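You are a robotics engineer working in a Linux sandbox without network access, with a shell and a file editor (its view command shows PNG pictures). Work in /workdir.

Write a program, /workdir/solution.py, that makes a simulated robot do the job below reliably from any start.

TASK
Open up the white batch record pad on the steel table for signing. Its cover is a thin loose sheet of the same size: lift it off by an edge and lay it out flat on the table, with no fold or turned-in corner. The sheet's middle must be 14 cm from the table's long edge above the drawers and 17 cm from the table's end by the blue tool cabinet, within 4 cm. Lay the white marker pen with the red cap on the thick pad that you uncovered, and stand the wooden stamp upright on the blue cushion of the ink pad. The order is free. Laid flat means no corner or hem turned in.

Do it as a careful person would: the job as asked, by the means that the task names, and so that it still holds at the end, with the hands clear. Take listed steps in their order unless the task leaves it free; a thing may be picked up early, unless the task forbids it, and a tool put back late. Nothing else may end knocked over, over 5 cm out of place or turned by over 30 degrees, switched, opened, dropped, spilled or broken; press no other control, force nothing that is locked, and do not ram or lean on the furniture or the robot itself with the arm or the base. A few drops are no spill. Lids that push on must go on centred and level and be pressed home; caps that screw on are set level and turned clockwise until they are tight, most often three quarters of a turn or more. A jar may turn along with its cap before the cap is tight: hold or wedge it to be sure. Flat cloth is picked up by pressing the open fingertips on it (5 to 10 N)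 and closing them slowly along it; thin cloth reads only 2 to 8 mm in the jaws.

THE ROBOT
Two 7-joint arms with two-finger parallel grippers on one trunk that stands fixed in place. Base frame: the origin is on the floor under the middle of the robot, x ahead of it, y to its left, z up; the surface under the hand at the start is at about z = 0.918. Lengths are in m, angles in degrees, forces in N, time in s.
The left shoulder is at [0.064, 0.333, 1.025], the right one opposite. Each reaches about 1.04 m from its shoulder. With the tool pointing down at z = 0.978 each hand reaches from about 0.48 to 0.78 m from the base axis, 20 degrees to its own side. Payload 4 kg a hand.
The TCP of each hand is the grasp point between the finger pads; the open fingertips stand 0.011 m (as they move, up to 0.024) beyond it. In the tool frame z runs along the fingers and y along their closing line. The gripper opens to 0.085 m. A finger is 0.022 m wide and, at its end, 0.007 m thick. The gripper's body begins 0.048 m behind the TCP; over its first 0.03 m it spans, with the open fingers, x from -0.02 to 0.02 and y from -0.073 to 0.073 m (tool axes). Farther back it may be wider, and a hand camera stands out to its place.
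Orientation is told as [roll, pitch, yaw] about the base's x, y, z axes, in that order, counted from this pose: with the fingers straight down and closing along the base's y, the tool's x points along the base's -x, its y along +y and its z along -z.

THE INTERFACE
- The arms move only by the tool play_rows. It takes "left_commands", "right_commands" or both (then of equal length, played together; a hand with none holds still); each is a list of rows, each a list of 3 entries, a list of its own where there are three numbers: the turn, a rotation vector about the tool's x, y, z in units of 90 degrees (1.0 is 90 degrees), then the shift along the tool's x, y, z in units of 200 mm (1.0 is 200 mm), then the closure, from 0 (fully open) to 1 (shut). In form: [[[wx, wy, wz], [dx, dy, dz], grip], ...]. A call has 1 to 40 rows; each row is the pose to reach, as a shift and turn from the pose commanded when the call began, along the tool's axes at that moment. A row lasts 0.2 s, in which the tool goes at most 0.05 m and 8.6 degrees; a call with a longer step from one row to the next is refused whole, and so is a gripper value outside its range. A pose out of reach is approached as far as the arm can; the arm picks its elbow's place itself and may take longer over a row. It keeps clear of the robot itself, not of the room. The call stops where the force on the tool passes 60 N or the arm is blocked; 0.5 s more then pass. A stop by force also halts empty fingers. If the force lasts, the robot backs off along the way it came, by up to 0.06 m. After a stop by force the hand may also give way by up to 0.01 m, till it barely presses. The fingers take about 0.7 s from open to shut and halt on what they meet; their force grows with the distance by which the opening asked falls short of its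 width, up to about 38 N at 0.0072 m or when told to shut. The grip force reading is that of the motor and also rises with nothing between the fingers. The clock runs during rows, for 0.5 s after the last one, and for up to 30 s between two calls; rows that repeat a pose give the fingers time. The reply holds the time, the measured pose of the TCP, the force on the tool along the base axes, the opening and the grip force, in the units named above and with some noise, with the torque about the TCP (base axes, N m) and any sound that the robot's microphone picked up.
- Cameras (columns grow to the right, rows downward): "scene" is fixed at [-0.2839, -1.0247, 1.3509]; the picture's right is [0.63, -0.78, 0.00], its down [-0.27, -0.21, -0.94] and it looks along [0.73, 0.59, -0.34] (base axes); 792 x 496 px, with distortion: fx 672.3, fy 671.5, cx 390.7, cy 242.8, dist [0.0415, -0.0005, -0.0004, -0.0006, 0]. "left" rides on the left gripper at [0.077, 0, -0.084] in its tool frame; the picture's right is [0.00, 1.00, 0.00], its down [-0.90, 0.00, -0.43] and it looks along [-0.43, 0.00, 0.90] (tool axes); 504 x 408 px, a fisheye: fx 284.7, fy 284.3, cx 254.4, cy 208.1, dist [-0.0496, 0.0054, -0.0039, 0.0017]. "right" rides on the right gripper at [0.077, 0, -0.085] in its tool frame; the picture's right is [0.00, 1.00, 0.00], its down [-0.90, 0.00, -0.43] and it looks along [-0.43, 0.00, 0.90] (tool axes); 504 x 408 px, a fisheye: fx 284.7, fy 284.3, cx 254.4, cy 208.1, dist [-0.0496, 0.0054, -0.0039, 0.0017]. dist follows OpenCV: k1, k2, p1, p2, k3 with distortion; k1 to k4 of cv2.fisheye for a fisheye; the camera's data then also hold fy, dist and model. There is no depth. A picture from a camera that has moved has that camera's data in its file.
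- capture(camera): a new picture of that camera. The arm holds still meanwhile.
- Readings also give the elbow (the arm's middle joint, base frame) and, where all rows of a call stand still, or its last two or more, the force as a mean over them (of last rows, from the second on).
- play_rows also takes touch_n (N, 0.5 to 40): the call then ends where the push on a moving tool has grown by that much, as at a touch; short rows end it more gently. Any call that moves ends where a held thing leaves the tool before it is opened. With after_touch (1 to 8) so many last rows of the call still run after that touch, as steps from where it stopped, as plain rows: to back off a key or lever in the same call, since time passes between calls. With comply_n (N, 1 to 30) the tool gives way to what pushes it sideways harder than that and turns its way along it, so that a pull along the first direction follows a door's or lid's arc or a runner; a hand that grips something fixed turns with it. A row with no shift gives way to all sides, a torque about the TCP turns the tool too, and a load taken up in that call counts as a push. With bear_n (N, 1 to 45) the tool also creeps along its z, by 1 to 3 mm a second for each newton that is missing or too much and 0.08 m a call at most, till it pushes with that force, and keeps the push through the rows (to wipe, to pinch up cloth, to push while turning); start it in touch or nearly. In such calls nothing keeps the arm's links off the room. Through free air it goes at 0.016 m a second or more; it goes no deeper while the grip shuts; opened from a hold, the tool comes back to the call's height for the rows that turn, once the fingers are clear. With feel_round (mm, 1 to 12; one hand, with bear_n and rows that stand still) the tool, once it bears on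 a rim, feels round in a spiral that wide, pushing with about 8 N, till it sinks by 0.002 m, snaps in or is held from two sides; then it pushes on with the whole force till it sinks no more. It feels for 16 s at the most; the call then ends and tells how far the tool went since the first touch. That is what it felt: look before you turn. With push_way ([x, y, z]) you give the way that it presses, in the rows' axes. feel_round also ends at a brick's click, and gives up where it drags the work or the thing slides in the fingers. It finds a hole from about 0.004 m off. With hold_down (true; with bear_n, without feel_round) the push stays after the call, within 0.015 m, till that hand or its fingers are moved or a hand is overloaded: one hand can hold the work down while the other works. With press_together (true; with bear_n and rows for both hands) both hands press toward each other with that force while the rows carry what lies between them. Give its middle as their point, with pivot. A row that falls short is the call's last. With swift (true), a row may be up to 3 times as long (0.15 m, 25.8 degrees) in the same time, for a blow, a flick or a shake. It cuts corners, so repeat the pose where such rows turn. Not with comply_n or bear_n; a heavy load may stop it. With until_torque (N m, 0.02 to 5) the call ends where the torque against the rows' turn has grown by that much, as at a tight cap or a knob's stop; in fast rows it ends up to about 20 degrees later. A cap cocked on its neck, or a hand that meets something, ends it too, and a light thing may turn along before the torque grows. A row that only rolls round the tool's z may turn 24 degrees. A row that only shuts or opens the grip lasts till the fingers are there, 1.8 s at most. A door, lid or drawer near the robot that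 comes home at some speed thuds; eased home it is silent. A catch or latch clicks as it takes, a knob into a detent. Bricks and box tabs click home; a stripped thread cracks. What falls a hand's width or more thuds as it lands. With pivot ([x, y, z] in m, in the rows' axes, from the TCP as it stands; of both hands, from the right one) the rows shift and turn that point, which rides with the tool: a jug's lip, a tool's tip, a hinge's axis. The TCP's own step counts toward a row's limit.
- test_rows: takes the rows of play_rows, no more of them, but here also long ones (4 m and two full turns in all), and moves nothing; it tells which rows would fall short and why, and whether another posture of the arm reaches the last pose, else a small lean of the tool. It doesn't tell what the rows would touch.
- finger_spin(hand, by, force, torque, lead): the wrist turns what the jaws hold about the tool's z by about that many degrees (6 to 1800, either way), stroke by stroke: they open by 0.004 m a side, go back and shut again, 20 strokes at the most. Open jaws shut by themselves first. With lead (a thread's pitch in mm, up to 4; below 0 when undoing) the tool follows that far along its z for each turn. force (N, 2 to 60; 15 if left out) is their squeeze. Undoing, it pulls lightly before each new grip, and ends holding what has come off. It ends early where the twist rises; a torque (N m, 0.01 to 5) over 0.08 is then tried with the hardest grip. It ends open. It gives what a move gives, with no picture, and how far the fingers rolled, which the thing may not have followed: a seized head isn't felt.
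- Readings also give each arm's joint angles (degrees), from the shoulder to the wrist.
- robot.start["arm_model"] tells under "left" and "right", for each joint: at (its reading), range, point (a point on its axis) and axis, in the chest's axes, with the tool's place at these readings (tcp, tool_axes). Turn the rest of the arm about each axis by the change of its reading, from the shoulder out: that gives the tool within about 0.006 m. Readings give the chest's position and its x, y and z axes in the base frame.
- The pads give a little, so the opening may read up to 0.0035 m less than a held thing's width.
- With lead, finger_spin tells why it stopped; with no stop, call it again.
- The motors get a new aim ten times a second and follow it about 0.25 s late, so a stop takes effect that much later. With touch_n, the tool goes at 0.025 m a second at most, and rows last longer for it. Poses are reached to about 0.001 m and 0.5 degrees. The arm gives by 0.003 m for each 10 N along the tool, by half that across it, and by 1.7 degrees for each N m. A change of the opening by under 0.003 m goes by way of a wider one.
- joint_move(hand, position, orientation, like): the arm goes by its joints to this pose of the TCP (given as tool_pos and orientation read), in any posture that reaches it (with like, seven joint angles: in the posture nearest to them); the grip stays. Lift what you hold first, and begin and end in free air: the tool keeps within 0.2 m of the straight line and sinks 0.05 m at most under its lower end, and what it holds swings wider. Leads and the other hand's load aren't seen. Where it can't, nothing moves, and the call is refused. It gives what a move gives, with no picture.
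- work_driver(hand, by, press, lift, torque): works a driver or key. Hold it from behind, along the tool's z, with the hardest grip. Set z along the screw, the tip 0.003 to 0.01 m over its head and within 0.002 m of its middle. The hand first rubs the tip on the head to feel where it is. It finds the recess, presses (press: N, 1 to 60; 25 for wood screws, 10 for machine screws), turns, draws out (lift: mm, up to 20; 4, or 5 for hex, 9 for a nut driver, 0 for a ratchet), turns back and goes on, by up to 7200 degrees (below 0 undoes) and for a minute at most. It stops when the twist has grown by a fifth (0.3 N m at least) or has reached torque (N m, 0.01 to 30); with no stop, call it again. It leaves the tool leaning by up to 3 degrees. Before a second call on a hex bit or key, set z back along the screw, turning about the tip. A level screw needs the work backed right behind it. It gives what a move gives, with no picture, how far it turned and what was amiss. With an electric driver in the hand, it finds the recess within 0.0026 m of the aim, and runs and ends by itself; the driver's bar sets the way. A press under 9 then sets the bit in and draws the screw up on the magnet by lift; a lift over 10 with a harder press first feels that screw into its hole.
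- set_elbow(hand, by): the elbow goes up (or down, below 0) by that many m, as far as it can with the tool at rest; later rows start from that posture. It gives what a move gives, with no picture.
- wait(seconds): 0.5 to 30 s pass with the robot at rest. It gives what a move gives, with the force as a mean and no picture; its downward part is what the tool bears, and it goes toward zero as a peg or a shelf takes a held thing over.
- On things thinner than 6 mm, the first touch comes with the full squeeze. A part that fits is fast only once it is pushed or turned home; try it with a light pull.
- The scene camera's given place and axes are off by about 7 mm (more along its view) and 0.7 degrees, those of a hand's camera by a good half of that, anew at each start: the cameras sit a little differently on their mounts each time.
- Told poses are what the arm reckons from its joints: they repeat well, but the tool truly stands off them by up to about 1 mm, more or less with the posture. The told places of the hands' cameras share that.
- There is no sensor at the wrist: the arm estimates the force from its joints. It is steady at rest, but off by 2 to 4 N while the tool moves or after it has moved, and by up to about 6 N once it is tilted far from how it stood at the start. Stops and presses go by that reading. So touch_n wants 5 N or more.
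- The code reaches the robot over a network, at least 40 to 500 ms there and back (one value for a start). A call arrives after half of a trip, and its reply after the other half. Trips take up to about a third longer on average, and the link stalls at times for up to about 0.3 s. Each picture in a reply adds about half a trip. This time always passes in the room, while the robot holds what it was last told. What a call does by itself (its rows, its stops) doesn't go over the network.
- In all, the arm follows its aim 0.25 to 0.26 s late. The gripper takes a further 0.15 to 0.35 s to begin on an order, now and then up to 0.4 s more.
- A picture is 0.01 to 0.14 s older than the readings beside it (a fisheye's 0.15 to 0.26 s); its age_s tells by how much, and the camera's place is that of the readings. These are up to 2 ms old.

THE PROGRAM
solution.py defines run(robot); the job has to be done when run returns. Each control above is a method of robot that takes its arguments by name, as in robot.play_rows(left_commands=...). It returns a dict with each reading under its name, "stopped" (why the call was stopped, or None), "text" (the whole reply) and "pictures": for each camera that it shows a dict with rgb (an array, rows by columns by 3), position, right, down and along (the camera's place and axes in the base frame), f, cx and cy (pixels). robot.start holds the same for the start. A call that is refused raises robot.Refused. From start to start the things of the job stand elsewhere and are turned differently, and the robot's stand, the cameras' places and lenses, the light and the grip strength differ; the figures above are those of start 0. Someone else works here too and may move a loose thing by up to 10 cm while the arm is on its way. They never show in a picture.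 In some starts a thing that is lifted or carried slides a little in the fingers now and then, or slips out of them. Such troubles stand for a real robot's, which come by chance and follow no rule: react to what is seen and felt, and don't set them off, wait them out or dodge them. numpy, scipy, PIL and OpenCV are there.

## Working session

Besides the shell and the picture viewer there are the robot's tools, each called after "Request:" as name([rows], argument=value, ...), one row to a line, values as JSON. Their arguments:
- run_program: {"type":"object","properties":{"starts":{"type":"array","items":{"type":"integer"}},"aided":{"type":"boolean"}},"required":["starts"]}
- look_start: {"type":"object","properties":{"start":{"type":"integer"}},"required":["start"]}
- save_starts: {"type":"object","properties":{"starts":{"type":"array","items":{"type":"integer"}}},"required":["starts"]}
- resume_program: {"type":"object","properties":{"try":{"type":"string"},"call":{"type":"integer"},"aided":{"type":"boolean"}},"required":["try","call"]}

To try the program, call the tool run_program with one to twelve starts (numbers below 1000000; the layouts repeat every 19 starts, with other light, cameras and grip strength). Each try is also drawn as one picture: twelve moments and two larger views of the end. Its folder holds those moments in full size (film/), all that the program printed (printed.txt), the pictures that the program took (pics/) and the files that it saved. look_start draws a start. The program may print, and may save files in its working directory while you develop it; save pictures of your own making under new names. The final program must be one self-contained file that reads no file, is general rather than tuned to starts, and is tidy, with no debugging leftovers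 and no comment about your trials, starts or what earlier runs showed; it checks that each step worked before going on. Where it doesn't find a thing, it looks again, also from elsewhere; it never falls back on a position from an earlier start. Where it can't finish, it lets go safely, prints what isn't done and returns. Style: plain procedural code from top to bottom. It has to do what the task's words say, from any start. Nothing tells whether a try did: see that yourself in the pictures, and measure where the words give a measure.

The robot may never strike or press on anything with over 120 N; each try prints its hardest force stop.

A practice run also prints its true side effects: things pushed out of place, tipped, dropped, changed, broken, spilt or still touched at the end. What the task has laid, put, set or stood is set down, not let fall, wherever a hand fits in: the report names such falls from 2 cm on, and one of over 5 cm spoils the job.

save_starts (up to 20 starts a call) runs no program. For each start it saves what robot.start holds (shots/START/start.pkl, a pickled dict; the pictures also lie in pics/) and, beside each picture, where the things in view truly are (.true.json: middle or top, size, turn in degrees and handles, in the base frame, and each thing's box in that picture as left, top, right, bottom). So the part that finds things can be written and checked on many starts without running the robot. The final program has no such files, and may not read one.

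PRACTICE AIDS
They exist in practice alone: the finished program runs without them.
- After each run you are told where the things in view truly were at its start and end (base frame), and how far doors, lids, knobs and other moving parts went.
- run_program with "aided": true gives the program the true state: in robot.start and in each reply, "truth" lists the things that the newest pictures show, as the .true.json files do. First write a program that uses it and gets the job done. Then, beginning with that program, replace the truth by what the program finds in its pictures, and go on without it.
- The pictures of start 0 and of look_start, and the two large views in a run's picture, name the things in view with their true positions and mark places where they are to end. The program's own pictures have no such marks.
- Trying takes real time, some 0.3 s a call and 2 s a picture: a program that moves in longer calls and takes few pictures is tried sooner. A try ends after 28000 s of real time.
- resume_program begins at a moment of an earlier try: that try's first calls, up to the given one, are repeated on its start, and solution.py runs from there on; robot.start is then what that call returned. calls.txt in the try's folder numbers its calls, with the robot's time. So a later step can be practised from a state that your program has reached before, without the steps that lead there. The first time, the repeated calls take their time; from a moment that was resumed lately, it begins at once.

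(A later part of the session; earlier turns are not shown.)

Request:
run_program(starts=[201,206,210,211,212,213,214,215])

```text
start 201: the program ran to its end; ended at 252 s after 129 calls; force stops 0; side effects: none; picture: runs/052_start201/film.png
truly, at the start (base frame, m): batch record sheet middle [0.42, -0.53, 0.925], its own corners [[0.368, -0.456, 0.925], [0.368, -0.604, 0.925], [0.473, -0.604, 0.925], [0.473, -0.456, 0.925]], 100% lying open; steel table top [0.52, -0.02, 0.918], turned 0.0 degrees; marker pen middle [0.443, -0.343, 0.927], turned -154.0 degrees; batch record pad middle [0.42, -0.53, 0.921], turned 90.0 degrees; rubber stamp middle [0.656, -0.314, 0.957], turned -108.0 degrees; ink pad top [0.509, -0.211, 0.932], turned 48.0 degrees; gold cap middle [0.61, -0.04, 1.007], turned -103.0 degrees; gold cap middle [0.621, 0.08, 1.007], turned -75.0 degrees; sample bottle middle [0.61, -0.04, 0.964], turned -103.0 degrees; ink pad middle [0.482, -0.187, 0.926], turned 48.0 degrees; reject bottle middle [0.621, 0.08, 0.964], turned -75.0 degrees; start button middle [0.607, -0.415, 0.982], slid to -0.0 (shut 0.0, open 0.004); stop button middle [0.607, -0.48, 0.982], slid to -0.0 (shut 0.0, open 0.004); gold cap middle [0.709, 0.029, 1.007], turned -75.0 degrees; gold cap middle [0.63, 0.209, 1.007], turned -99.0 degrees; jog button middle [0.607, -0.545, 0.982], slid to -0.0 (shut 0.0, open 0.004)
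truly, at the end (base frame, m): batch record sheet middle [0.42, -0.748, 0.919], its own corners [[0.368, -0.673, 0.918], [0.366, -0.821, 0.918], [0.471, -0.822, 0.918], [0.473, -0.674, 0.918]], 100% lying open; steel table top [0.52, -0.02, 0.918], turned 0.0 degrees; marker pen middle [0.419, -0.529, 0.934], turned -92.0 degrees; batch record pad middle [0.42, -0.532, 0.921], turned 88.0 degrees; rubber stamp middle [0.509, -0.21, 0.971], turned -131.0 degrees; ink pad top [0.509, -0.211, 0.932], turned 48.0 degrees; jog button middle [0.607, -0.545, 0.982], slid to -0.0 (shut 0.0, open 0.004); stop button middle [0.607, -0.48, 0.982], slid to -0.0 (shut 0.0, open 0.004); counter reset button middle [0.607, -0.61, 0.982], slid to -0.0 (shut 0.0, open 0.004); start button middle [0.607, -0.415, 0.982], slid to -0.0 (shut 0.0, open 0.004); carton belt switch middle [0.609, -0.67, 0.986], turned to 0.0 degrees (shut 0.0, open 90.0); direction switch middle [0.695, -0.515, 0.986], turned to 0.0 degrees (shut 0.0, open 90.0); speed dial middle [0.695, -0.425, 0.986], turned to 45.0 degrees (shut 0.0, open 90.0); gold cap middle [0.612, 0.321, 1.007], turned -114.0 degrees; emergency stop middle [0.619, -0.79, 1.005], slid to 0.0 (shut 0.0, open 0.008); right table drawer middle [0.432, -0.45, 0.761], slid to 0.0 (shut 0.0, open 0.3)
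truly, parts that move: start button slides from 0 (shut) to 4 (open) mm: -0 at the start, -0 to -0 on the way, -0 at the end; stop button slides from 0 (shut) to 4 (open) mm: -0 at the start, -0 to -0 on the way, -0 at the end; jog button slides from 0 (shut) to 4 (open) mm: -0 at the start, -0 to -0 on the way, -0 at the end; counter reset button slides from 0 (shut) to 4 (open) mm: -0 at the start, -0 to -0 on the way, -0 at the end; speed dial turns from 0 (shut) to 90 (open) degrees: 45 at the start, 45 to 45 on the way, 45 at the end; direction switch turns from 0 (shut) to 90 (open) degrees: 0 at the start, 0 to 0 on the way, 0 at the end; carton belt switch turns from 0 (shut) to 90 (open) degrees: 0 at the start, 0 to 0 on the way, 0 at the end; emergency stop slides from 0 (shut) to 8 (open) mm: 0 at the start, 0 to 0 on the way, 0 at the end
Done: the cover lies flat in its place
Done: the stamp stands on the cushion
Done: the marker lies on the open pad

start 206: the program ran to its end; ended at 203 s after 111 calls; force stops 0; side effects: none; picture: runs/052_start206/film.png
truly, at the start (base frame, m): batch record sheet middle [0.37, -0.58, 0.925], its own corners [[0.318, -0.506, 0.925], [0.318, -0.654, 0.925], [0.423, -0.654, 0.925], [0.423, -0.506, 0.925]], 100% lying open; steel table top [0.47, -0.07, 0.918], turned 0.0 degrees; marker pen middle [0.346, -0.404, 0.927], turned -58.0 degrees; batch record pad middle [0.37, -0.58, 0.921], turned 90.0 degrees; rubber stamp middle [0.659, -0.358, 0.957], turned 60.0 degrees; ink pad top [0.387, -0.157, 0.932], turned 48.0 degrees; ink pad middle [0.36, -0.133, 0.926], turned 48.0 degrees; gold cap middle [0.56, -0.09, 1.007], turned -103.0 degrees; gold cap middle [0.571, 0.03, 1.007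], turned -75.0 degrees; sample bottle middle [0.56, -0.09, 0.964], turned -103.0 degrees; reject bottle middle [0.571, 0.03, 0.964], turned -75.0 degrees; gold cap middle [0.659, -0.021, 1.007], turned -75.0 degrees; sample bottle middle [0.659, -0.021, 0.964], turned -75.0 degrees; white bottle middle [0.58, 0.159, 0.964], turned -99.0 degrees; gold cap middle [0.671, 0.109, 1.007], turned -108.0 degrees; white bottle middle [0.671, 0.109, 0.964], turned -108.0 degrees
truly, at the end (base frame, m): batch record sheet middle [0.371, -0.798, 0.918], its own corners [[0.32, -0.723, 0.918], [0.317, -0.871, 0.918], [0.422, -0.873, 0.918], [0.425, -0.725, 0.918]], 100% lying open; steel table top [0.47, -0.07, 0.918], turned 0.0 degrees; marker pen middle [0.367, -0.583, 0.934], turned -90.0 degrees; batch record pad middle [0.37, -0.58, 0.921], turned 90.0 degrees; rubber stamp middle [0.387, -0.158, 0.971], turned 48.0 degrees; ink pad top [0.387, -0.157, 0.932], turned 48.0 degrees; jog button middle [0.557, -0.595, 0.982], slid to -0.0 (shut 0.0, open 0.004); stop button middle [0.557, -0.53, 0.982], slid to -0.0 (shut 0.0, open 0.004); counter reset button middle [0.557, -0.66, 0.982], slid to -0.0 (shut 0.0, open 0.004); start button middle [0.557, -0.465, 0.982], slid to -0.0 (shut 0.0, open 0.004); carton belt switch middle [0.559, -0.72, 0.986], turned to 0.0 degrees (shut 0.0, open 90.0); direction switch middle [0.645, -0.565, 0.986], turned to 0.0 degrees (shut 0.0, open 90.0); gold cap middle [0.562, 0.271, 1.007], turned -114.0 degrees; speed dial middle [0.645, -0.475, 0.986], turned to 45.0 degrees (shut 0.0, open 90.0); gold cap middle [0.546, 0.421, 1.011], turned -89.0 degrees; emergency stop middle [0.569, -0.84, 1.005], slid to 0.0 (shut 0.0, open 0.008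)
truly, parts that move: start button slides from 0 (shut) to 4 (open) mm: -0 at the start, -0 to -0 on the way, -0 at the end; stop button slides from 0 (shut) to 4 (open) mm: -0 at the start, -0 to -0 on the way, -0 at the end; speed dial turns from 0 (shut) to 90 (open) degrees: 45 at the start, 45 to 45 on the way, 45 at the end; jog button slides from 0 (shut) to 4 (open) mm: -0 at the start, -0 to -0 on the way, -0 at the end; direction switch turns from 0 (shut) to 90 (open) degrees: 0 at the start, 0 to 0 on the way, 0 at the end; counter reset button slides from 0 (shut) to 4 (open) mm: -0 at the start, -0 to -0 on the way, -0 at the end; carton belt switch turns from 0 (shut) to 90 (open) degrees: 0 at the start, 0 to 0 on the way, 0 at the end; emergency stop slides from 0 (shut) to 8 (open) mm: 0 at the start, 0 to 0 on the way, 0 at the end
Done: the cover lies flat in its place
Done: the stamp stands on the cushion
Done: the marker lies on the open pad

start 210: the program ran to its end; ended at 226 s after 112 calls; force stops 0; side effects: none; picture: runs/052_start210/film.png
truly, at the start (base frame, m): batch record sheet middle [0.42, -0.58, 0.925], its own corners [[0.368, -0.506, 0.925], [0.368, -0.654, 0.925], [0.473, -0.654, 0.925], [0.473, -0.506, 0.925]], 100% lying open; steel table top [0.52, -0.07, 0.918], turned 0.0 degrees; marker pen middle [0.546, -0.369, 0.927], turned -150.0 degrees; batch record pad middle [0.42, -0.58, 0.921], turned 90.0 degrees; rubber stamp middle [0.338, -0.332, 0.957], turned 102.0 degrees; ink pad top [0.397, -0.222, 0.932], turned -89.0 degrees; stop button middle [0.607, -0.53, 0.982], slid to -0.0 (shut 0.0, open 0.004); start button middle [0.607, -0.465, 0.982], slid to -0.0 (shut 0.0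, open 0.004); gold cap middle [0.61, -0.09, 1.007], turned -103.0 degrees; gold cap middle [0.621, 0.03, 1.007], turned -75.0 degrees; jog button middle [0.607, -0.595, 0.982], slid to -0.0 (shut 0.0, open 0.004); ink pad middle [0.433, -0.221, 0.926], turned -89.0 degrees; sample bottle middle [0.61, -0.09, 0.964], turned -103.0 degrees; reject bottle middle [0.621, 0.03, 0.964], turned -75.0 degrees; counter reset button middle [0.607, -0.66, 0.982], slid to -0.0 (shut 0.0, open 0.004); gold cap middle [0.63, 0.159, 1.007], turned -99.0 degrees
truly, at the end (base frame, m): batch record sheet middle [0.421, -0.799, 0.919], its own corners [[0.368, -0.725, 0.918], [0.368, -0.873, 0.918], [0.473, -0.874, 0.918], [0.473, -0.726, 0.918]], 100% lying open; steel table top [0.52, -0.07, 0.918], turned 0.0 degrees; marker pen middle [0.418, -0.578, 0.934], turned -90.0 degrees; batch record pad middle [0.42, -0.58, 0.921], turned 90.0 degrees; rubber stamp middle [0.397, -0.222, 0.971], turned 90.0 degrees; ink pad top [0.397, -0.222, 0.932], turned -89.0 degrees; jog button middle [0.607, -0.595, 0.982], slid to -0.0 (shut 0.0, open 0.004); stop button middle [0.607, -0.53, 0.982], slid to -0.0 (shut 0.0, open 0.004); counter reset button middle [0.607, -0.66, 0.982], slid to -0.0 (shut 0.0, open 0.004); start button middle [0.607, -0.465, 0.982], slid to -0.0 (shut 0.0, open 0.004); carton belt switch middle [0.609, -0.72, 0.986], turned to 0.0 degrees (shut 0.0, open 90.0); direction switch middle [0.695, -0.565, 0.986], turned to 0.0 degrees (shut 0.0, open 90.0); speed dial middle [0.695, -0.475, 0.986], turned to 45.0 degrees (shut 0.0, open 90.0); right table drawer middle [0.432, -0.5, 0.761], slid to 0.0 (shut 0.0, open 0.3); emergency stop middle [0.619, -0.84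, 1.005], slid to 0.0 (shut 0.0, open 0.008); gold cap middle [0.596, 0.421, 1.011], turned -89.0 degrees
truly, parts that move: stop button slides from 0 (shut) to 4 (open) mm: -0 at the start, -0 to -0 on the way, -0 at the end; start button slides from 0 (shut) to 4 (open) mm: -0 at the start, -0 to -0 on the way, -0 at the end; jog button slides from 0 (shut) to 4 (open) mm: -0 at the start, -0 to -0 on the way, -0 at the end; counter reset button slides from 0 (shut) to 4 (open) mm: -0 at the start, -0 to -0 on the way, -0 at the end; speed dial turns from 0 (shut) to 90 (open) degrees: 45 at the start, 45 to 45 on the way, 45 at the end; carton belt switch turns from 0 (shut) to 90 (open) degrees: 0 at the start, 0 to 0 on the way, 0 at the end; direction switch turns from 0 (shut) to 90 (open) degrees: 0 at the start, 0 to 0 on the way, 0 at the end; emergency stop slides from 0 (shut) to 8 (open) mm: 0 at the start, 0 to 0 on the way, 0 at the end
Done: the cover lies flat in its place
Done: the stamp stands on the cushion
Done: the marker lies on the open pad

start 211: the program ran to its end; ended at 196 s after 112 calls; force stops 0; side effects: none; picture: runs/052_start211/film.png
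truly, at the start (base frame, m): batch record sheet middle [0.37, -0.63, 0.925], its own corners [[0.318, -0.556, 0.925], [0.318, -0.704, 0.925], [0.423, -0.704, 0.925], [0.423, -0.556, 0.925]], 100% lying open; steel table top [0.47, -0.12, 0.918], turned 0.0 degrees; marker pen middle [0.296, -0.513, 0.927], turned -15.0 degrees; batch record pad middle [0.37, -0.63, 0.921], turned 90.0 degrees; rubber stamp middle [0.504, -0.265, 0.957], turned -138.0 degrees; ink pad top [0.316, -0.382, 0.932], turned -89.0 degrees; start button middle [0.557, -0.515, 0.982], slid to -0.0 (shut 0.0, open 0.004); gold cap middle [0.571, -0.02, 1.007], turned -75.0 degrees; stop button middle [0.557, -0.58, 0.982], slid to -0.0 (shut 0.0, open 0.004); jog button middle [0.557, -0.645, 0.982], slid to -0.0 (shut 0.0, open 0.004); gold cap middle [0.56, -0.14, 1.007], turned -103.0 degrees; reject bottle middle [0.571, -0.02, 0.964], turned -75.0 degrees; ink pad middle [0.352, -0.381, 0.926], turned -89.0 degrees; gold cap middle [0.58, 0.109, 1.007], turned -99.0 degrees; sample bottle middle [0.56, -0.14, 0.964], turned -103.0 degrees; counter reset button middle [0.557, -0.71, 0.982], slid to -0.0 (shut 0.0, open 0.004)
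truly, at the end (base frame, m): batch record sheet middle [0.375, -0.847, 0.918], its own corners [[0.323, -0.772, 0.918], [0.321, -0.92, 0.918], [0.426, -0.922, 0.918], [0.428, -0.774, 0.918]], 100% lying open; steel table top [0.47, -0.12, 0.918], turned 0.0 degrees; marker pen middle [0.37, -0.633, 0.934], turned -90.0 degrees; batch record pad middle [0.37, -0.63, 0.921], turned 90.0 degrees; rubber stamp middle [0.317, -0.383, 0.971], turned -88.0 degrees; ink pad top [0.316, -0.382, 0.932], turned -89.0 degrees; jog button middle [0.557, -0.645, 0.982], slid to -0.0 (shut 0.0, open 0.004); stop button middle [0.557, -0.58, 0.982], slid to -0.0 (shut 0.0, open 0.004); counter reset button middle [0.557, -0.71, 0.982], slid to -0.0 (shut 0.0, open 0.004); start button middle [0.557, -0.515, 0.982], slid to -0.0 (shut 0.0, open 0.004); carton belt switch middle [0.559, -0.77, 0.986], turned to 0.0 degrees (shut 0.0, open 90.0); direction switch middle [0.645, -0.615, 0.986], turned to 0.0 degrees (shut 0.0, open 90.0); gold cap middle [0.546, 0.371, 1.011], turned -89.0 degrees; ink pad middle [0.352, -0.381, 0.926], turned -89.0 degrees; gold cap middle [0.562, 0.221, 1.007], turned -114.0 degrees; speed dial middle [0.645, -0.525, 0.986], turned to 45.0 degrees (shut 0.0, open 90.0)
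truly, parts that move: start button slides from 0 (shut) to 4 (open) mm: -0 at the start, -0 to -0 on the way, -0 at the end; stop button slides from 0 (shut) to 4 (open) mm: -0 at the start, -0 to -0 on the way, -0 at the end; jog button slides from 0 (shut) to 4 (open) mm: -0 at the start, -0 to -0 on the way, -0 at the end; counter reset button slides from 0 (shut) to 4 (open) mm: -0 at the start, -0 to -0 on the way, -0 at the end; speed dial turns from 0 (shut) to 90 (open) degrees: 45 at the start, 45 to 45 on the way, 45 at the end; direction switch turns from 0 (shut) to 90 (open) degrees: 0 at the start, 0 to 0 on the way, 0 at the end; carton belt switch turns from 0 (shut) to 90 (open) degrees: 0 at the start, 0 to 0 on the way, 0 at the end; emergency stop slides from 0 (shut) to 8 (open) mm: 0 at the start, 0 to 0 on the way, 0 at the end
Done: the cover lies flat in its place
Done: the stamp stands on the cushion
Done: the marker lies on the open pad

start 212: the program ran to its end; ended at 223 s after 111 calls; force stops 0; side effects: none; picture: runs/052_start212/film.png
truly, at the start (base frame, m): batch record sheet middle [0.42, -0.58, 0.925], its own corners [[0.368, -0.506, 0.925], [0.368, -0.654, 0.925], [0.473, -0.654, 0.925], [0.473, -0.506, 0.925]], 100% lying open; steel table top [0.52, -0.07, 0.918], turned 0.0 degrees; marker pen middle [0.491, -0.463, 0.927], turned -174.0 degrees; batch record pad middle [0.42, -0.58, 0.921], turned 90.0 degrees; rubber stamp middle [0.47, -0.381, 0.957], turned 43.0 degrees; ink pad top [0.339, -0.225, 0.932], turned -67.0 degrees; gold cap middle [0.621, 0.03, 1.007], turned -75.0 degrees; gold cap middle [0.61, -0.09, 1.007], turned -103.0 degrees; reject bottle middle [0.621,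 0.03, 0.964], turned -75.0 degrees; sample bottle middle [0.61, -0.09, 0.964], turned -103.0 degrees; gold cap middle [0.63, 0.159, 1.007], turned -99.0 degrees; start button middle [0.607, -0.465, 0.982], slid to -0.0 (shut 0.0, open 0.004); gold cap middle [0.709, -0.021, 1.007], turned -75.0 degrees; stop button middle [0.607, -0.53, 0.982], slid to -0.0 (shut 0.0, open 0.004); jog button middle [0.607, -0.595, 0.982], slid to -0.0 (shut 0.0, open 0.004); white bottle middle [0.63, 0.159, 0.964], turned -99.0 degrees
truly, at the end (base frame, m): batch record sheet middle [0.42, -0.798, 0.919], its own corners [[0.367, -0.724, 0.918], [0.368, -0.872, 0.918], [0.473, -0.871, 0.918], [0.472, -0.723, 0.918]], 100% lying open; steel table top [0.52, -0.07, 0.918], turned 0.0 degrees; marker pen middle [0.417, -0.576, 0.934], turned -90.0 degrees; batch record pad middle [0.42, -0.58, 0.921], turned 90.0 degrees; rubber stamp middle [0.336, -0.224, 0.971], turned 112.0 degrees; ink pad top [0.339, -0.225, 0.932], turned -67.0 degrees; jog button middle [0.607, -0.595, 0.982], slid to -0.0 (shut 0.0, open 0.004); stop button middle [0.607, -0.53, 0.982], slid to -0.0 (shut 0.0, open 0.004); counter reset button middle [0.607, -0.66, 0.982], slid to -0.0 (shut 0.0, open 0.004); start button middle [0.607, -0.465, 0.982], slid to -0.0 (shut 0.0, open 0.004); carton belt switch middle [0.609, -0.72, 0.986], turned to 0.0 degrees (shut 0.0, open 90.0); direction switch middle [0.695, -0.565, 0.986], turned to 0.0 degrees (shut 0.0, open 90.0); speed dial middle [0.695, -0.475, 0.986], turned to 45.0 degrees (shut 0.0, open 90.0); gold cap middle [0.612, 0.271, 1.007], turned -114.0 degrees; emergency stop middle [0.619, -0.84, 1.005], slid to 0.0 (shut 0.0, open 0.008); gold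 cap middle [0.596, 0.421, 1.011], turned -89.0 degrees
truly, parts that move: start button slides from 0 (shut) to 4 (open) mm: -0 at the start, -0 to -0 on the way, -0 at the end; stop button slides from 0 (shut) to 4 (open) mm: -0 at the start, -0 to -0 on the way, -0 at the end; jog button slides from 0 (shut) to 4 (open) mm: -0 at the start, -0 to -0 on the way, -0 at the end; counter reset button slides from 0 (shut) to 4 (open) mm: -0 at the start, -0 to -0 on the way, -0 at the end; speed dial turns from 0 (shut) to 90 (open) degrees: 45 at the start, 45 to 45 on the way, 45 at the end; direction switch turns from 0 (shut) to 90 (open) degrees: 0 at the start, 0 to 0 on the way, 0 at the end; carton belt switch turns from 0 (shut) to 90 (open) degrees: 0 at the start, 0 to 0 on the way, 0 at the end; emergency stop slides from 0 (shut) to 8 (open) mm: 0 at the start, 0 to 0 on the way, 0 at the end
Done: the cover lies flat in its place
Done: the stamp stands on the cushion
Done: the marker lies on the open pad

start 213: the program ran to its end; ended at 226 s after 112 calls; force stops 0; side effects: none; picture: runs/052_start213/film.png
truly, at the start (base frame, m): batch record sheet middle [0.42, -0.58, 0.925], its own corners [[0.368, -0.506, 0.925], [0.368, -0.654, 0.925], [0.473, -0.654, 0.925], [0.473, -0.506, 0.925]], 100% lying open; steel table top [0.52, -0.07, 0.918], turned 0.0 degrees; marker pen middle [0.319, -0.434, 0.927], turned -79.0 degrees; batch record pad middle [0.42, -0.58, 0.921], turned 90.0 degrees; rubber stamp middle [0.701, -0.293, 0.957], turned -163.0 degrees; ink pad top [0.45, -0.251, 0.932], turned -11.0 degrees; start button middle [0.607, -0.465, 0.982], slid to -0.0 (shut 0.0, open 0.004); stop button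 middle [0.607, -0.53, 0.982], slid to -0.0 (shut 0.0, open 0.004); gold cap middle [0.61, -0.09, 1.007], turned -103.0 degrees; ink pad middle [0.457, -0.215, 0.926], turned -11.0 degrees; gold cap middle [0.621, 0.03, 1.007], turned -75.0 degrees; jog button middle [0.607, -0.595, 0.982], slid to -0.0 (shut 0.0, open 0.004); sample bottle middle [0.61, -0.09, 0.964], turned -103.0 degrees; reject bottle middle [0.621, 0.03, 0.964], turned -75.0 degrees; speed dial middle [0.695, -0.475, 0.986], turned to 45.0 degrees (shut 0.0, open 90.0); counter reset button middle [0.607, -0.66, 0.982], slid to -0.0 (shut 0.0, open 0.004)
truly, at the end (base frame, m): batch record sheet middle [0.426, -0.797, 0.918], its own corners [[0.374, -0.723, 0.918], [0.373, -0.871, 0.918], [0.478, -0.871, 0.918], [0.479, -0.723, 0.918]], 100% lying open; steel table top [0.52, -0.07, 0.918], turned 0.0 degrees; marker pen middle [0.42, -0.582, 0.934], turned -90.0 degrees; batch record pad middle [0.421, -0.58, 0.921], turned 90.0 degrees; rubber stamp middle [0.453, -0.251, 0.971], turned 169.0 degrees; ink pad top [0.45, -0.251, 0.932], turned -11.0 degrees; jog button middle [0.607, -0.595, 0.982], slid to -0.0 (shut 0.0, open 0.004); stop button middle [0.607, -0.53, 0.982], slid to -0.0 (shut 0.0, open 0.004); counter reset button middle [0.607, -0.66, 0.982], slid to -0.0 (shut 0.0, open 0.004); start button middle [0.607, -0.465, 0.982], slid to -0.0 (shut 0.0, open 0.004); carton belt switch middle [0.609, -0.72, 0.986], turned to 0.0 degrees (shut 0.0, open 90.0); direction switch middle [0.695, -0.565, 0.986], turned to 0.0 degrees (shut 0.0, open 90.0); speed dial middle [0.695, -0.475, 0.986], turned to 45.0 degrees (shut 0.0, open 90.0); emergency stop middle [0.619, -0.84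, 1.005], slid to 0.0 (shut 0.0, open 0.008); gold cap middle [0.612, 0.271, 1.007], turned -114.0 degrees; right table drawer middle [0.432, -0.5, 0.761], slid to 0.0 (shut 0.0, open 0.3)
truly, parts that move: start button slides from 0 (shut) to 4 (open) mm: -0 at the start, -0 to -0 on the way, -0 at the end; stop button slides from 0 (shut) to 4 (open) mm: -0 at the start, -0 to -0 on the way, -0 at the end; jog button slides from 0 (shut) to 4 (open) mm: -0 at the start, -0 to -0 on the way, -0 at the end; speed dial turns from 0 (shut) to 90 (open) degrees: 45 at the start, 45 to 45 on the way, 45 at the end; counter reset button slides from 0 (shut) to 4 (open) mm: -0 at the start, -0 to -0 on the way, -0 at the end; direction switch turns from 0 (shut) to 90 (open) degrees: 0 at the start, 0 to 0 on the way, 0 at the end; carton belt switch turns from 0 (shut) to 90 (open) degrees: 0 at the start, 0 to 0 on the way, 0 at the end; emergency stop slides from 0 (shut) to 8 (open) mm: 0 at the start, 0 to 0 on the way, 0 at the end
Done: the cover lies flat in its place
Done: the stamp stands on the cushion
Done: the marker lies on the open pad

start 214: the program ran to its end; ended at 201 s after 112 calls; force stops 0; side effects: none; picture: runs/052_start214/film.png
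truly, at the start (base frame, m): batch record sheet middle [0.37, -0.58, 0.925], its own corners [[0.318, -0.506, 0.925], [0.318, -0.654, 0.925], [0.423, -0.654, 0.925], [0.423, -0.506, 0.925]], 100% lying open; steel table top [0.47, -0.07, 0.918], turned 0.0 degrees; marker pen middle [0.527, -0.307, 0.927], turned -104.0 degrees; batch record pad middle [0.37, -0.58, 0.921], turned 90.0 degrees; rubber stamp middle [0.671, -0.236, 0.957], turned 131.0 degrees; ink pad top [0.335, -0.088, 0.932], turned -167.0 degrees; start button middle [0.557, -0.465, 0.982], slid to -0.0 (shut 0.0, open 0.004); gold cap middle [0.571, 0.03, 1.007], turned -75.0 degrees; stop button middle [0.557, -0.53, 0.982], slid to -0.0 (shut 0.0, open 0.004); gold cap middle [0.56, -0.09, 1.007], turned -103.0 degrees; jog button middle [0.557, -0.595, 0.982], slid to -0.0 (shut 0.0, open 0.004); reject bottle middle [0.571, 0.03, 0.964], turned -75.0 degrees; sample bottle middle [0.56, -0.09, 0.964], turned -103.0 degrees; gold cap middle [0.659, -0.021, 1.007], turned -75.0 degrees; speed dial middle [0.645, -0.475, 0.986], turned to 45.0 degrees (shut 0.0, open 90.0); counter reset button middle [0.557, -0.66, 0.982], slid to -0.0 (shut 0.0, open 0.004)
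truly, at the end (base frame, m): batch record sheet middle [0.371, -0.795, 0.918], its own corners [[0.319, -0.72, 0.918], [0.317, -0.868, 0.918], [0.422, -0.869, 0.918], [0.424, -0.721, 0.918]], 100% lying open; steel table top [0.47, -0.07, 0.918], turned 0.0 degrees; marker pen middle [0.368, -0.582, 0.934], turned -90.0 degrees; batch record pad middle [0.37, -0.58, 0.921], turned 90.0 degrees; rubber stamp middle [0.337, -0.087, 0.971], turned -168.0 degrees; ink pad top [0.335, -0.088, 0.932], turned -167.0 degrees; jog button middle [0.557, -0.595, 0.982], slid to -0.0 (shut 0.0, open 0.004); stop button middle [0.557, -0.53, 0.982], slid to -0.0 (shut 0.0, open 0.004); counter reset button middle [0.557, -0.66, 0.982], slid to -0.0 (shut 0.0, open 0.004); start button middle [0.557, -0.465, 0.982], slid to -0.0 (shut 0.0, open 0.004); carton belt switch middle [0.559, -0.72, 0.986], turned to 0.0 degrees (shut 0.0, open 90.0); direction switch middle [0.645, -0.565, 0.986], turned to 0.0 degrees (shut 0.0, open 90.0); gold cap middle [0.562, 0.271, 1.007], turned -114.0 degrees; speed dial middle [0.645, -0.475, 0.986], turned to 45.0 degrees (shut 0.0, open 90.0); gold cap middle [0.546, 0.421, 1.011], turned -89.0 degrees; right table drawer middle [0.382, -0.5, 0.761], slid to 0.0 (shut 0.0, open 0.3)
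truly, parts that move: start button slides from 0 (shut) to 4 (open) mm: -0 at the start, -0 to -0 on the way, -0 at the end; stop button slides from 0 (shut) to 4 (open) mm: -0 at the start, -0 to -0 on the way, -0 at the end; jog button slides from 0 (shut) to 4 (open) mm: -0 at the start, -0 to -0 on the way, -0 at the end; speed dial turns from 0 (shut) to 90 (open) degrees: 45 at the start, 45 to 45 on the way, 45 at the end; counter reset button slides from 0 (shut) to 4 (open) mm: -0 at the start, -0 to -0 on the way, -0 at the end; direction switch turns from 0 (shut) to 90 (open) degrees: 0 at the start, 0 to 0 on the way, 0 at the end; carton belt switch turns from 0 (shut) to 90 (open) degrees: 0 at the start, 0 to 0 on the way, 0 at the end; emergency stop slides from 0 (shut) to 8 (open) mm: 0 at the start, 0 to 0 on the way, 0 at the end
Done: the cover lies flat in its place
Done: the stamp stands on the cushion
Done: the marker lies on the open pad

start 215: the program ran to its end; ended at 250 s after 130 calls; force stops 0; side effects: none; picture: runs/052_start215/film.png
truly, at the start (base frame, m): batch record sheet middle [0.42, -0.58, 0.925], its own corners [[0.368, -0.506, 0.925], [0.368, -0.654, 0.925], [0.473, -0.654, 0.925], [0.473, -0.506, 0.925]], 100% lying open; steel table top [0.52, -0.07, 0.918], turned 0.0 degrees; marker pen middle [0.334, -0.356, 0.927], turned 71.0 degrees; batch record pad middle [0.42, -0.58, 0.921], turned 90.0 degrees; rubber stamp middle [0.593, -0.175, 0.957], turned -13.0 degrees; ink pad top [0.355, -0.043, 0.932], turned -155.0 degrees; ink pad middle [0.37, -0.076, 0.926], turned -155.0 degrees; gold cap middle [0.61, -0.09, 1.007], turned -103.0 degrees; start button middle [0.607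, -0.465, 0.982], slid to -0.0 (shut 0.0, open 0.004); stop button middle [0.607, -0.53, 0.982], slid to -0.0 (shut 0.0, open 0.004); gold cap middle [0.621, 0.03, 1.007], turned -75.0 degrees; jog button middle [0.607, -0.595, 0.982], slid to -0.0 (shut 0.0, open 0.004); sample bottle middle [0.61, -0.09, 0.964], turned -103.0 degrees; reject bottle middle [0.621, 0.03, 0.964], turned -75.0 degrees; counter reset button middle [0.607, -0.66, 0.982], slid to -0.0 (shut 0.0, open 0.004); speed dial middle [0.695, -0.475, 0.986], turned to 45.0 degrees (shut 0.0, open 90.0)
truly, at the end (base frame, m): batch record sheet middle [0.422, -0.8, 0.918], its own corners [[0.371, -0.725, 0.918], [0.369, -0.873, 0.918], [0.474, -0.874, 0.918], [0.476, -0.726, 0.918]], 100% lying open; steel table top [0.52, -0.07, 0.918], turned 0.0 degrees; marker pen middle [0.424, -0.583, 0.935], turned 90.0 degrees; batch record pad middle [0.421, -0.58, 0.921], turned 91.0 degrees; rubber stamp middle [0.357, -0.042, 0.971], turned 24.0 degrees; ink pad top [0.355, -0.043, 0.932], turned -155.0 degrees; jog button middle [0.607, -0.595, 0.982], slid to -0.0 (shut 0.0, open 0.004); stop button middle [0.607, -0.53, 0.982], slid to -0.0 (shut 0.0, open 0.004); counter reset button middle [0.607, -0.66, 0.982], slid to -0.0 (shut 0.0, open 0.004); start button middle [0.607, -0.465, 0.982], slid to -0.0 (shut 0.0, open 0.004); carton belt switch middle [0.609, -0.72, 0.986], turned to 0.0 degrees (shut 0.0, open 90.0); direction switch middle [0.695, -0.565, 0.986], turned to 0.0 degrees (shut 0.0, open 90.0); speed dial middle [0.695, -0.475, 0.986], turned to 45.0 degrees (shut 0.0, open 90.0); gold cap middle [0.612, 0.271, 1.007], turned -114.0 degrees; emergency stop middle [0.619, -0.84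, 1.005], slid to 0.0 (shut 0.0, open 0.008); right table drawer middle [0.432, -0.5, 0.761], slid to 0.0 (shut 0.0, open 0.3)
truly, parts that move: start button slides from 0 (shut) to 4 (open) mm: -0 at the start, -0 to -0 on the way, -0 at the end; stop button slides from 0 (shut) to 4 (open) mm: -0 at the start, -0 to -0 on the way, -0 at the end; jog button slides from 0 (shut) to 4 (open) mm: -0 at the start, -0 to -0 on the way, -0 at the end; counter reset button slides from 0 (shut) to 4 (open) mm: -0 at the start, -0 to -0 on the way, -0 at the end; speed dial turns from 0 (shut) to 90 (open) degrees: 45 at the start, 45 to 45 on the way, 45 at the end; direction switch turns from 0 (shut) to 90 (open) degrees: 0 at the start, 0 to 0 on the way, 0 at the end; carton belt switch turns from 0 (shut) to 90 (open) degrees: 0 at the start, 0 to 0 on the way, 0 at the end; emergency stop slides from 0 (shut) to 8 (open) mm: 0 at the start, 0 to 0 on the way, 0 at the end
Done: the cover lies flat in its place
Done: the stamp stands on the cushion
Done: the marker lies on the open pad
```

```bash
cd /workdir; grep -H "after slide" runs/052*/log.txt; for s in 201 215; do echo == $s; sed -n '/^cushion/,$p' runs/052_start$s/log.txt | cut -c1-135 | sed 's/ q \[.*\]//' ; done; grep -h "^stamp" runs/05[2]*/log.txt runs/03[378]*/log.txt | awk '{print $(NF)}' | sort | uniq -c
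```

```text
runs/052_start201/log.txt:after slide [-0.3  0.6] [0.4038, -0.5593] -90.0 0.88 
runs/052_start206/log.txt:after slide [1.7 0.5] [0.3549, -0.6086] -90.2 0.89 
runs/052_start210/log.txt:after slide [ 0.1 -0.1] [0.4057, -0.6097] -89.8 0.90 
runs/052_start211/log.txt:after slide [0.3 0.6] [0.3572, -0.6594] -89.9 0.89 
runs/052_start212/log.txt:after slide [ 0.5 -1. ] [0.4037, -0.6102] -89.7 0.89 
runs/052_start213/log.txt:after slide [ 0.5 -0.4] [0.4075, -0.6111] -89.8 0.90 
runs/052_start214/log.txt:after slide [1.6 2.2] [0.3555, -0.6067] -90.1 0.90 
runs/052_start215/log.txt:after slide [-1.4 -0.5] [0.4046, -0.6087] -90.4 0.90 
== 201
cushion [0.5085, -0.2116] 47.8 0.96 
stamp [0.6502, -0.3062] 78.6 0.83 
stamp [0.6551, -0.3149] 71.2 0.98 
stamp [0.6551, -0.3155] 71.3 0.97 
grasp {'position': array([ 0.65505704, -0.31548769,  0.98      ]), 'yaw': np.float64(251.25737642699116), 'score': np.float64(-0.000213
  t147 [0.6549, -0.3146, 0.9799] off [-0.2, 0.9, -0.1] yaw 251 lean -0 p 0 w 0.0552 f 0.2 F [0.2, -0.7, 0.8] q [3, 42, 5, 56, -4, 81, 7
  t149 [0.6551, -0.315, 0.9806] off [0.2, -0.4, 0.7] yaw 251 lean -0 p 0 w 0.0312 f 40.7 F [1.0, -0.6, 0.8] q [3, 42, 5, 56, -4, 82, 72
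carry [[0.655, -0.315, 1.011, 250.9], [0.582, -0.263, 1.011, 239.374], [0.509, -0.211, 1.011, 227.847]] -9.0
  t150 [0.6555, -0.3156, 1.01] off [0.4, -0.6, -0.6] yaw 251 lean -0 p 0 w 0.0312 f 41.2 F [0.2, 0.5, -0.9] q [3, 42, 5, 52, -4, 86, 72
  t154 [0.5082, -0.2118, 1.0103] off [-0.6, -0.6, -0.3] yaw 228 lean -0 p 1 w 0.0312 f 40.6 F [0.3, -0.3, 0.2] q [21, 22, 9, 85, -4, 72
cushion [0.5086, -0.2117] 48.1 0.97 
  t158 [0.5082, -0.2109, 0.9945] off [0.0, 0.9, 10.5] yaw 228 lean -0 p 1 w 0.0312 f 40.9 F [-0.3, 1.1, 1.3] q [21, 23, 9, 87, -4, 70, 
cushion [0.5086, -0.2111] 47.8 0.96 
stamp [0.5077, -0.2114] 49.2 0.96 
pad [0.4192, -0.5326] 88.1 0.91 
marker [0.443, -0.3513] -153.9 0.88 
marker [0.4429, -0.3513] -154.1 0.88 
marker [0.4412, -0.3453] -154.2 0.94 
marker [0.4401, -0.3462] -154.4 0.91 
grasp {'position': array([ 0.44013707, -0.34621581,  0.944     ]), 'yaw': np.float64(205.59725337822908), 'score': np.float64(-1.373310
  t182 [0.4397, -0.346, 0.9444] off [-0.4, 0.2, 0.4] yaw 206 lean 0 p 0 w 0.0341 f 0.1 F [-0.7, -0.1, 0.5] q [11, 17, 18, 108, -6, 57, 
  t183 [0.4396, -0.346, 0.9443] off [-0.1, 0.0, -0.1] yaw 206 lean 0 p 0 w 0.0000 f 33.0 F [-0.6, 0.4, 0.5] q [11, 17, 18, 108, -6, 57,
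pad [0.4192, -0.5328] 88.1 0.91 
marker [0.4945, -0.3643] -149.0 0.94 
pad [0.4194, -0.5329] 88.1 0.91 
marker [0.494, -0.3647] -148.9 0.94 
marker [0.4928, -0.3661] -148.6 0.91 
grasp {'position': array([ 0.49276618, -0.36608441,  0.944     ]), 'yaw': np.float64(211.38527050046463), 'score': np.float64(-0.002426
  t216 [0.4929, -0.366, 0.944] off [0.1, 0.1, -0.0] yaw 211 lean -0 p -0 w 0.0336 f 0.0 F [0.2, -0.4, 0.7] q [6, 23, 15, 98, -6, 60, 42
  t218 [0.493, -0.366, 0.9442] off [0.1, 0.0, 0.2] yaw 211 lean -0 p -0 w 0.0163 f 41.0 F [1.1, -0.9, 0.0] q [6, 23, 15, 98, -6, 60, 42
carry [[0.493, -0.366, 0.974, 211.4], [0.456, -0.449, 0.974, 239.749], [0.419, -0.533, 0.974, 268.098]] -9.0
  t219 [0.493, -0.3662, 0.9736] off [0.0, -0.2, -0.6] yaw 211 lean -0 p -0 w 0.0163 f 41.3 F [-0.1, -0.6, -0.6] q [6, 21, 15, 94, -6, 6
  t223 [0.4198, -0.533, 0.974] off [0.4, -0.4, -0.2] yaw 268 lean -0 p 0 w 0.0163 f 40.7 F [0.4, -0.5, 0.4] q [-24, 18, 8, 98, -3, 64, 
pad [0.4197, -0.5339] 88.3 0.87 
  t228 [0.4197, -0.533, 0.9514] off [-0.1, 0.0, 10.4] yaw 268 lean -0 p 0 w 0.0163 f 41.1 F [0.0, 0.8, 1.6] q [-24, 20, 8, 101, -3, 60,
pad [0.4197, -0.5332] 88.0 0.88 
marker [0.4187, -0.5273] -92.6 0.94 
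cover [0.4182, -0.7482] -91.1 0.90 
  t247 [0.511, -0.2111, 1.0873] off [2.4, -0.0, -0.7] yaw 228 lean -0 p -0 w 0.0852 f 0.1 F [0.8, 0.2, 0.7] q [13, 22, -3, 72, 1, 86, 3
cushion [0.5088, -0.2114] 48.0 0.96 
stamp [0.5077, -0.2119] 49.3 0.96 
pad [0.4198, -0.5332] 88.0 0.88 
marker [0.4188, -0.527] -92.5 0.94 
Done: the cover lies flat in its place
Done: the stamp stands on the cushion
Done: the marker lies on the open pad
== 215
cushion [0.3563, -0.043] 24.5 0.96 
stamp [0.5931, -0.1753] 168.4 0.98 
stamp [0.5927, -0.1754] 167.2 0.97 
grasp {'position': array([ 0.5927439 , -0.17543347,  0.98      ]), 'yaw': np.float64(167.18799908565916), 'score': np.float64(-0.004060
  t152 [0.5936, -0.1752, 0.9798] off [0.9, 0.2, -0.2] yaw 168 lean 0 p 0 w 0.0553 f 0.0 F [3.3, 0.2, 1.8] q [8, 37, -14, 67, 9, 77, -35
  t154 [0.5935, -0.1752, 0.98] off [-0.1, 0.0, 0.2] yaw 168 lean 0 p 0 w 0.0311 f 26.5 F [3.2, -0.2, 2.0] q [8, 37, -14, 67, 9, 77, -35
carry [[0.594, -0.175, 1.01, 167.5], [0.475, -0.109, 1.01, 186.023], [0.357, -0.043, 1.01, 204.546]] -9.0
  t155 [0.5936, -0.1747, 1.0097] off [0.1, 0.5, -0.3] yaw 168 lean 0 p 0 w 0.0311 f 27.1 F [0.9, 0.5, -2.8] q [9, 36, -14, 63, 8, 82, -
  t160 [0.3571, -0.0426, 1.0104] off [0.2, 0.2, 0.4] yaw 204 lean 0 p -0 w 0.0311 f 26.7 F [4.0, -0.4, -0.7] q [23, 19, -28, 93, 9, 70,
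cushion [0.3562, -0.044] 25.0 0.98 
  t164 [0.3571, -0.0421, 0.9937] off [0.0, 0.5, 9.7] yaw 204 lean 0 p -0 w 0.0311 f 26.6 F [2.9, 0.2, 1.0] q [24, 20, -27, 95, 9, 68, -
cushion [0.3565, -0.0429] 24.6 0.96 
stamp [0.3571, -0.0429] 24.4 0.97 
  t175 [0.4237, -0.5787, 1.0886] off [3.1, -0.2, 0.6] yaw 90 lean 0 p 0 w 0.0851 f 0.2 F [0.7, 0.1, 0.0] q [-24, 18, 16, 78, -5, 85, -5
pad [0.4225, -0.5787] 90.2 0.92 
marker [0.334, -0.3527] 69.7 0.94 
marker [0.3337, -0.3522] 69.7 0.92 
grasp {'position': array([ 0.33369987, -0.35224497,  0.944     ]), 'yaw': np.float64(69.6739048960581), 'score': np.float64(-0.00036952
  t187 [0.3339, -0.3522, 0.9437] off [0.2, 0.0, -0.3] yaw 70 lean 0 p -0 w 0.0340 f 0.1 F [1.9, 1.3, 0.7] q [-3, 3, 2, 124, 0, 52, -105
  t189 [0.3338, -0.3522, 0.9438] off [-0.1, 0.0, 0.1] yaw 70 lean 0 p -0 w 0.0000 f 22.5 F [2.0, 1.2, 0.1] q [-3, 3, 2, 124, 0, 52, -10
pad [0.4226, -0.5791] 90.0 0.92 
marker [0.4194, -0.3081] 66.3 0.92 
pad [0.4226, -0.5791] 90.1 0.92 
marker [0.419, -0.3087] 66.9 0.95 
marker [0.4187, -0.3076] 67.1 0.91 
grasp {'position': array([ 0.41874231, -0.30762888,  0.944     ]), 'yaw': np.float64(67.05765680048009), 'score': np.float64(-0.0017882
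  t216 [0.4191, -0.3073, 0.9434] off [0.4, 0.3, -0.6] yaw 67 lean -0 p -0 w 0.0337 f 0.1 F [2.9, 0.8, 2.4] q [7, 14, 5, 111, -2, 55, -1
  t217 [0.4192, -0.3073, 0.9436] off [0.1, 0.0, 0.2] yaw 67 lean -0 p -0 w 0.0164 f 27.1 F [2.7, 0.7, 1.9] q [7, 14, 5, 111, -2, 55, -1
carry [[0.419, -0.307, 0.974, 67.2], [0.421, -0.443, 0.974, 78.656], [0.423, -0.579, 0.974, 90.112]] -9.0
  t219 [0.4188, -0.3076, 0.9745] off [-0.4, -0.3, 0.9] yaw 67 lean -0 p -0 w 0.0164 f 27.0 F [1.8, -0.4, -0.4] q [7, 12, 5, 108, -1, 61
  t224 [0.4229, -0.5783, 0.9733] off [0.3, 0.3, -0.3] yaw 90 lean -0 p 0 w 0.0164 f 26.2 F [0.7, 1.2, 1.3] q [-26, 22, 12, 94, -5, 65, 
pad [0.4212, -0.5767] 90.5 0.88 
  t229 [0.4232, -0.5778, 0.9508] off [0.3, 0.5, 9.8] yaw 90 lean -0 p -0 w 0.0164 f 26.1 F [1.0, 0.1, 2.8] q [-26, 23, 12, 96, -5, 62, 
pad [0.4228, -0.5792] 90.0 0.88 
marker [0.4246, -0.5807] 89.5 0.94 
cover [0.4224, -0.7987] -91.9 0.91 
cushion [0.3564, -0.0428] 24.5 0.96 
stamp [0.3572, -0.0426] 24.1 0.97 
pad [0.4228, -0.5785] 90.1 0.87 
marker [0.4244, -0.5796] 89.7 0.93 
Done: the cover lies flat in its place
Done: the stamp stands on the cushion
Done: the marker lies on the open pad
      1 0.71
      1 0.77
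      1 0.81
      1 0.82
      3 0.83
      1 0.85
      1 0.87
      2 0.88
      2 0.92
      2 0.93
     20 0.94
     30 0.95
     29 0.96
     45 0.97
     36 0.98
      2 0.99
      7 FALLEN
```

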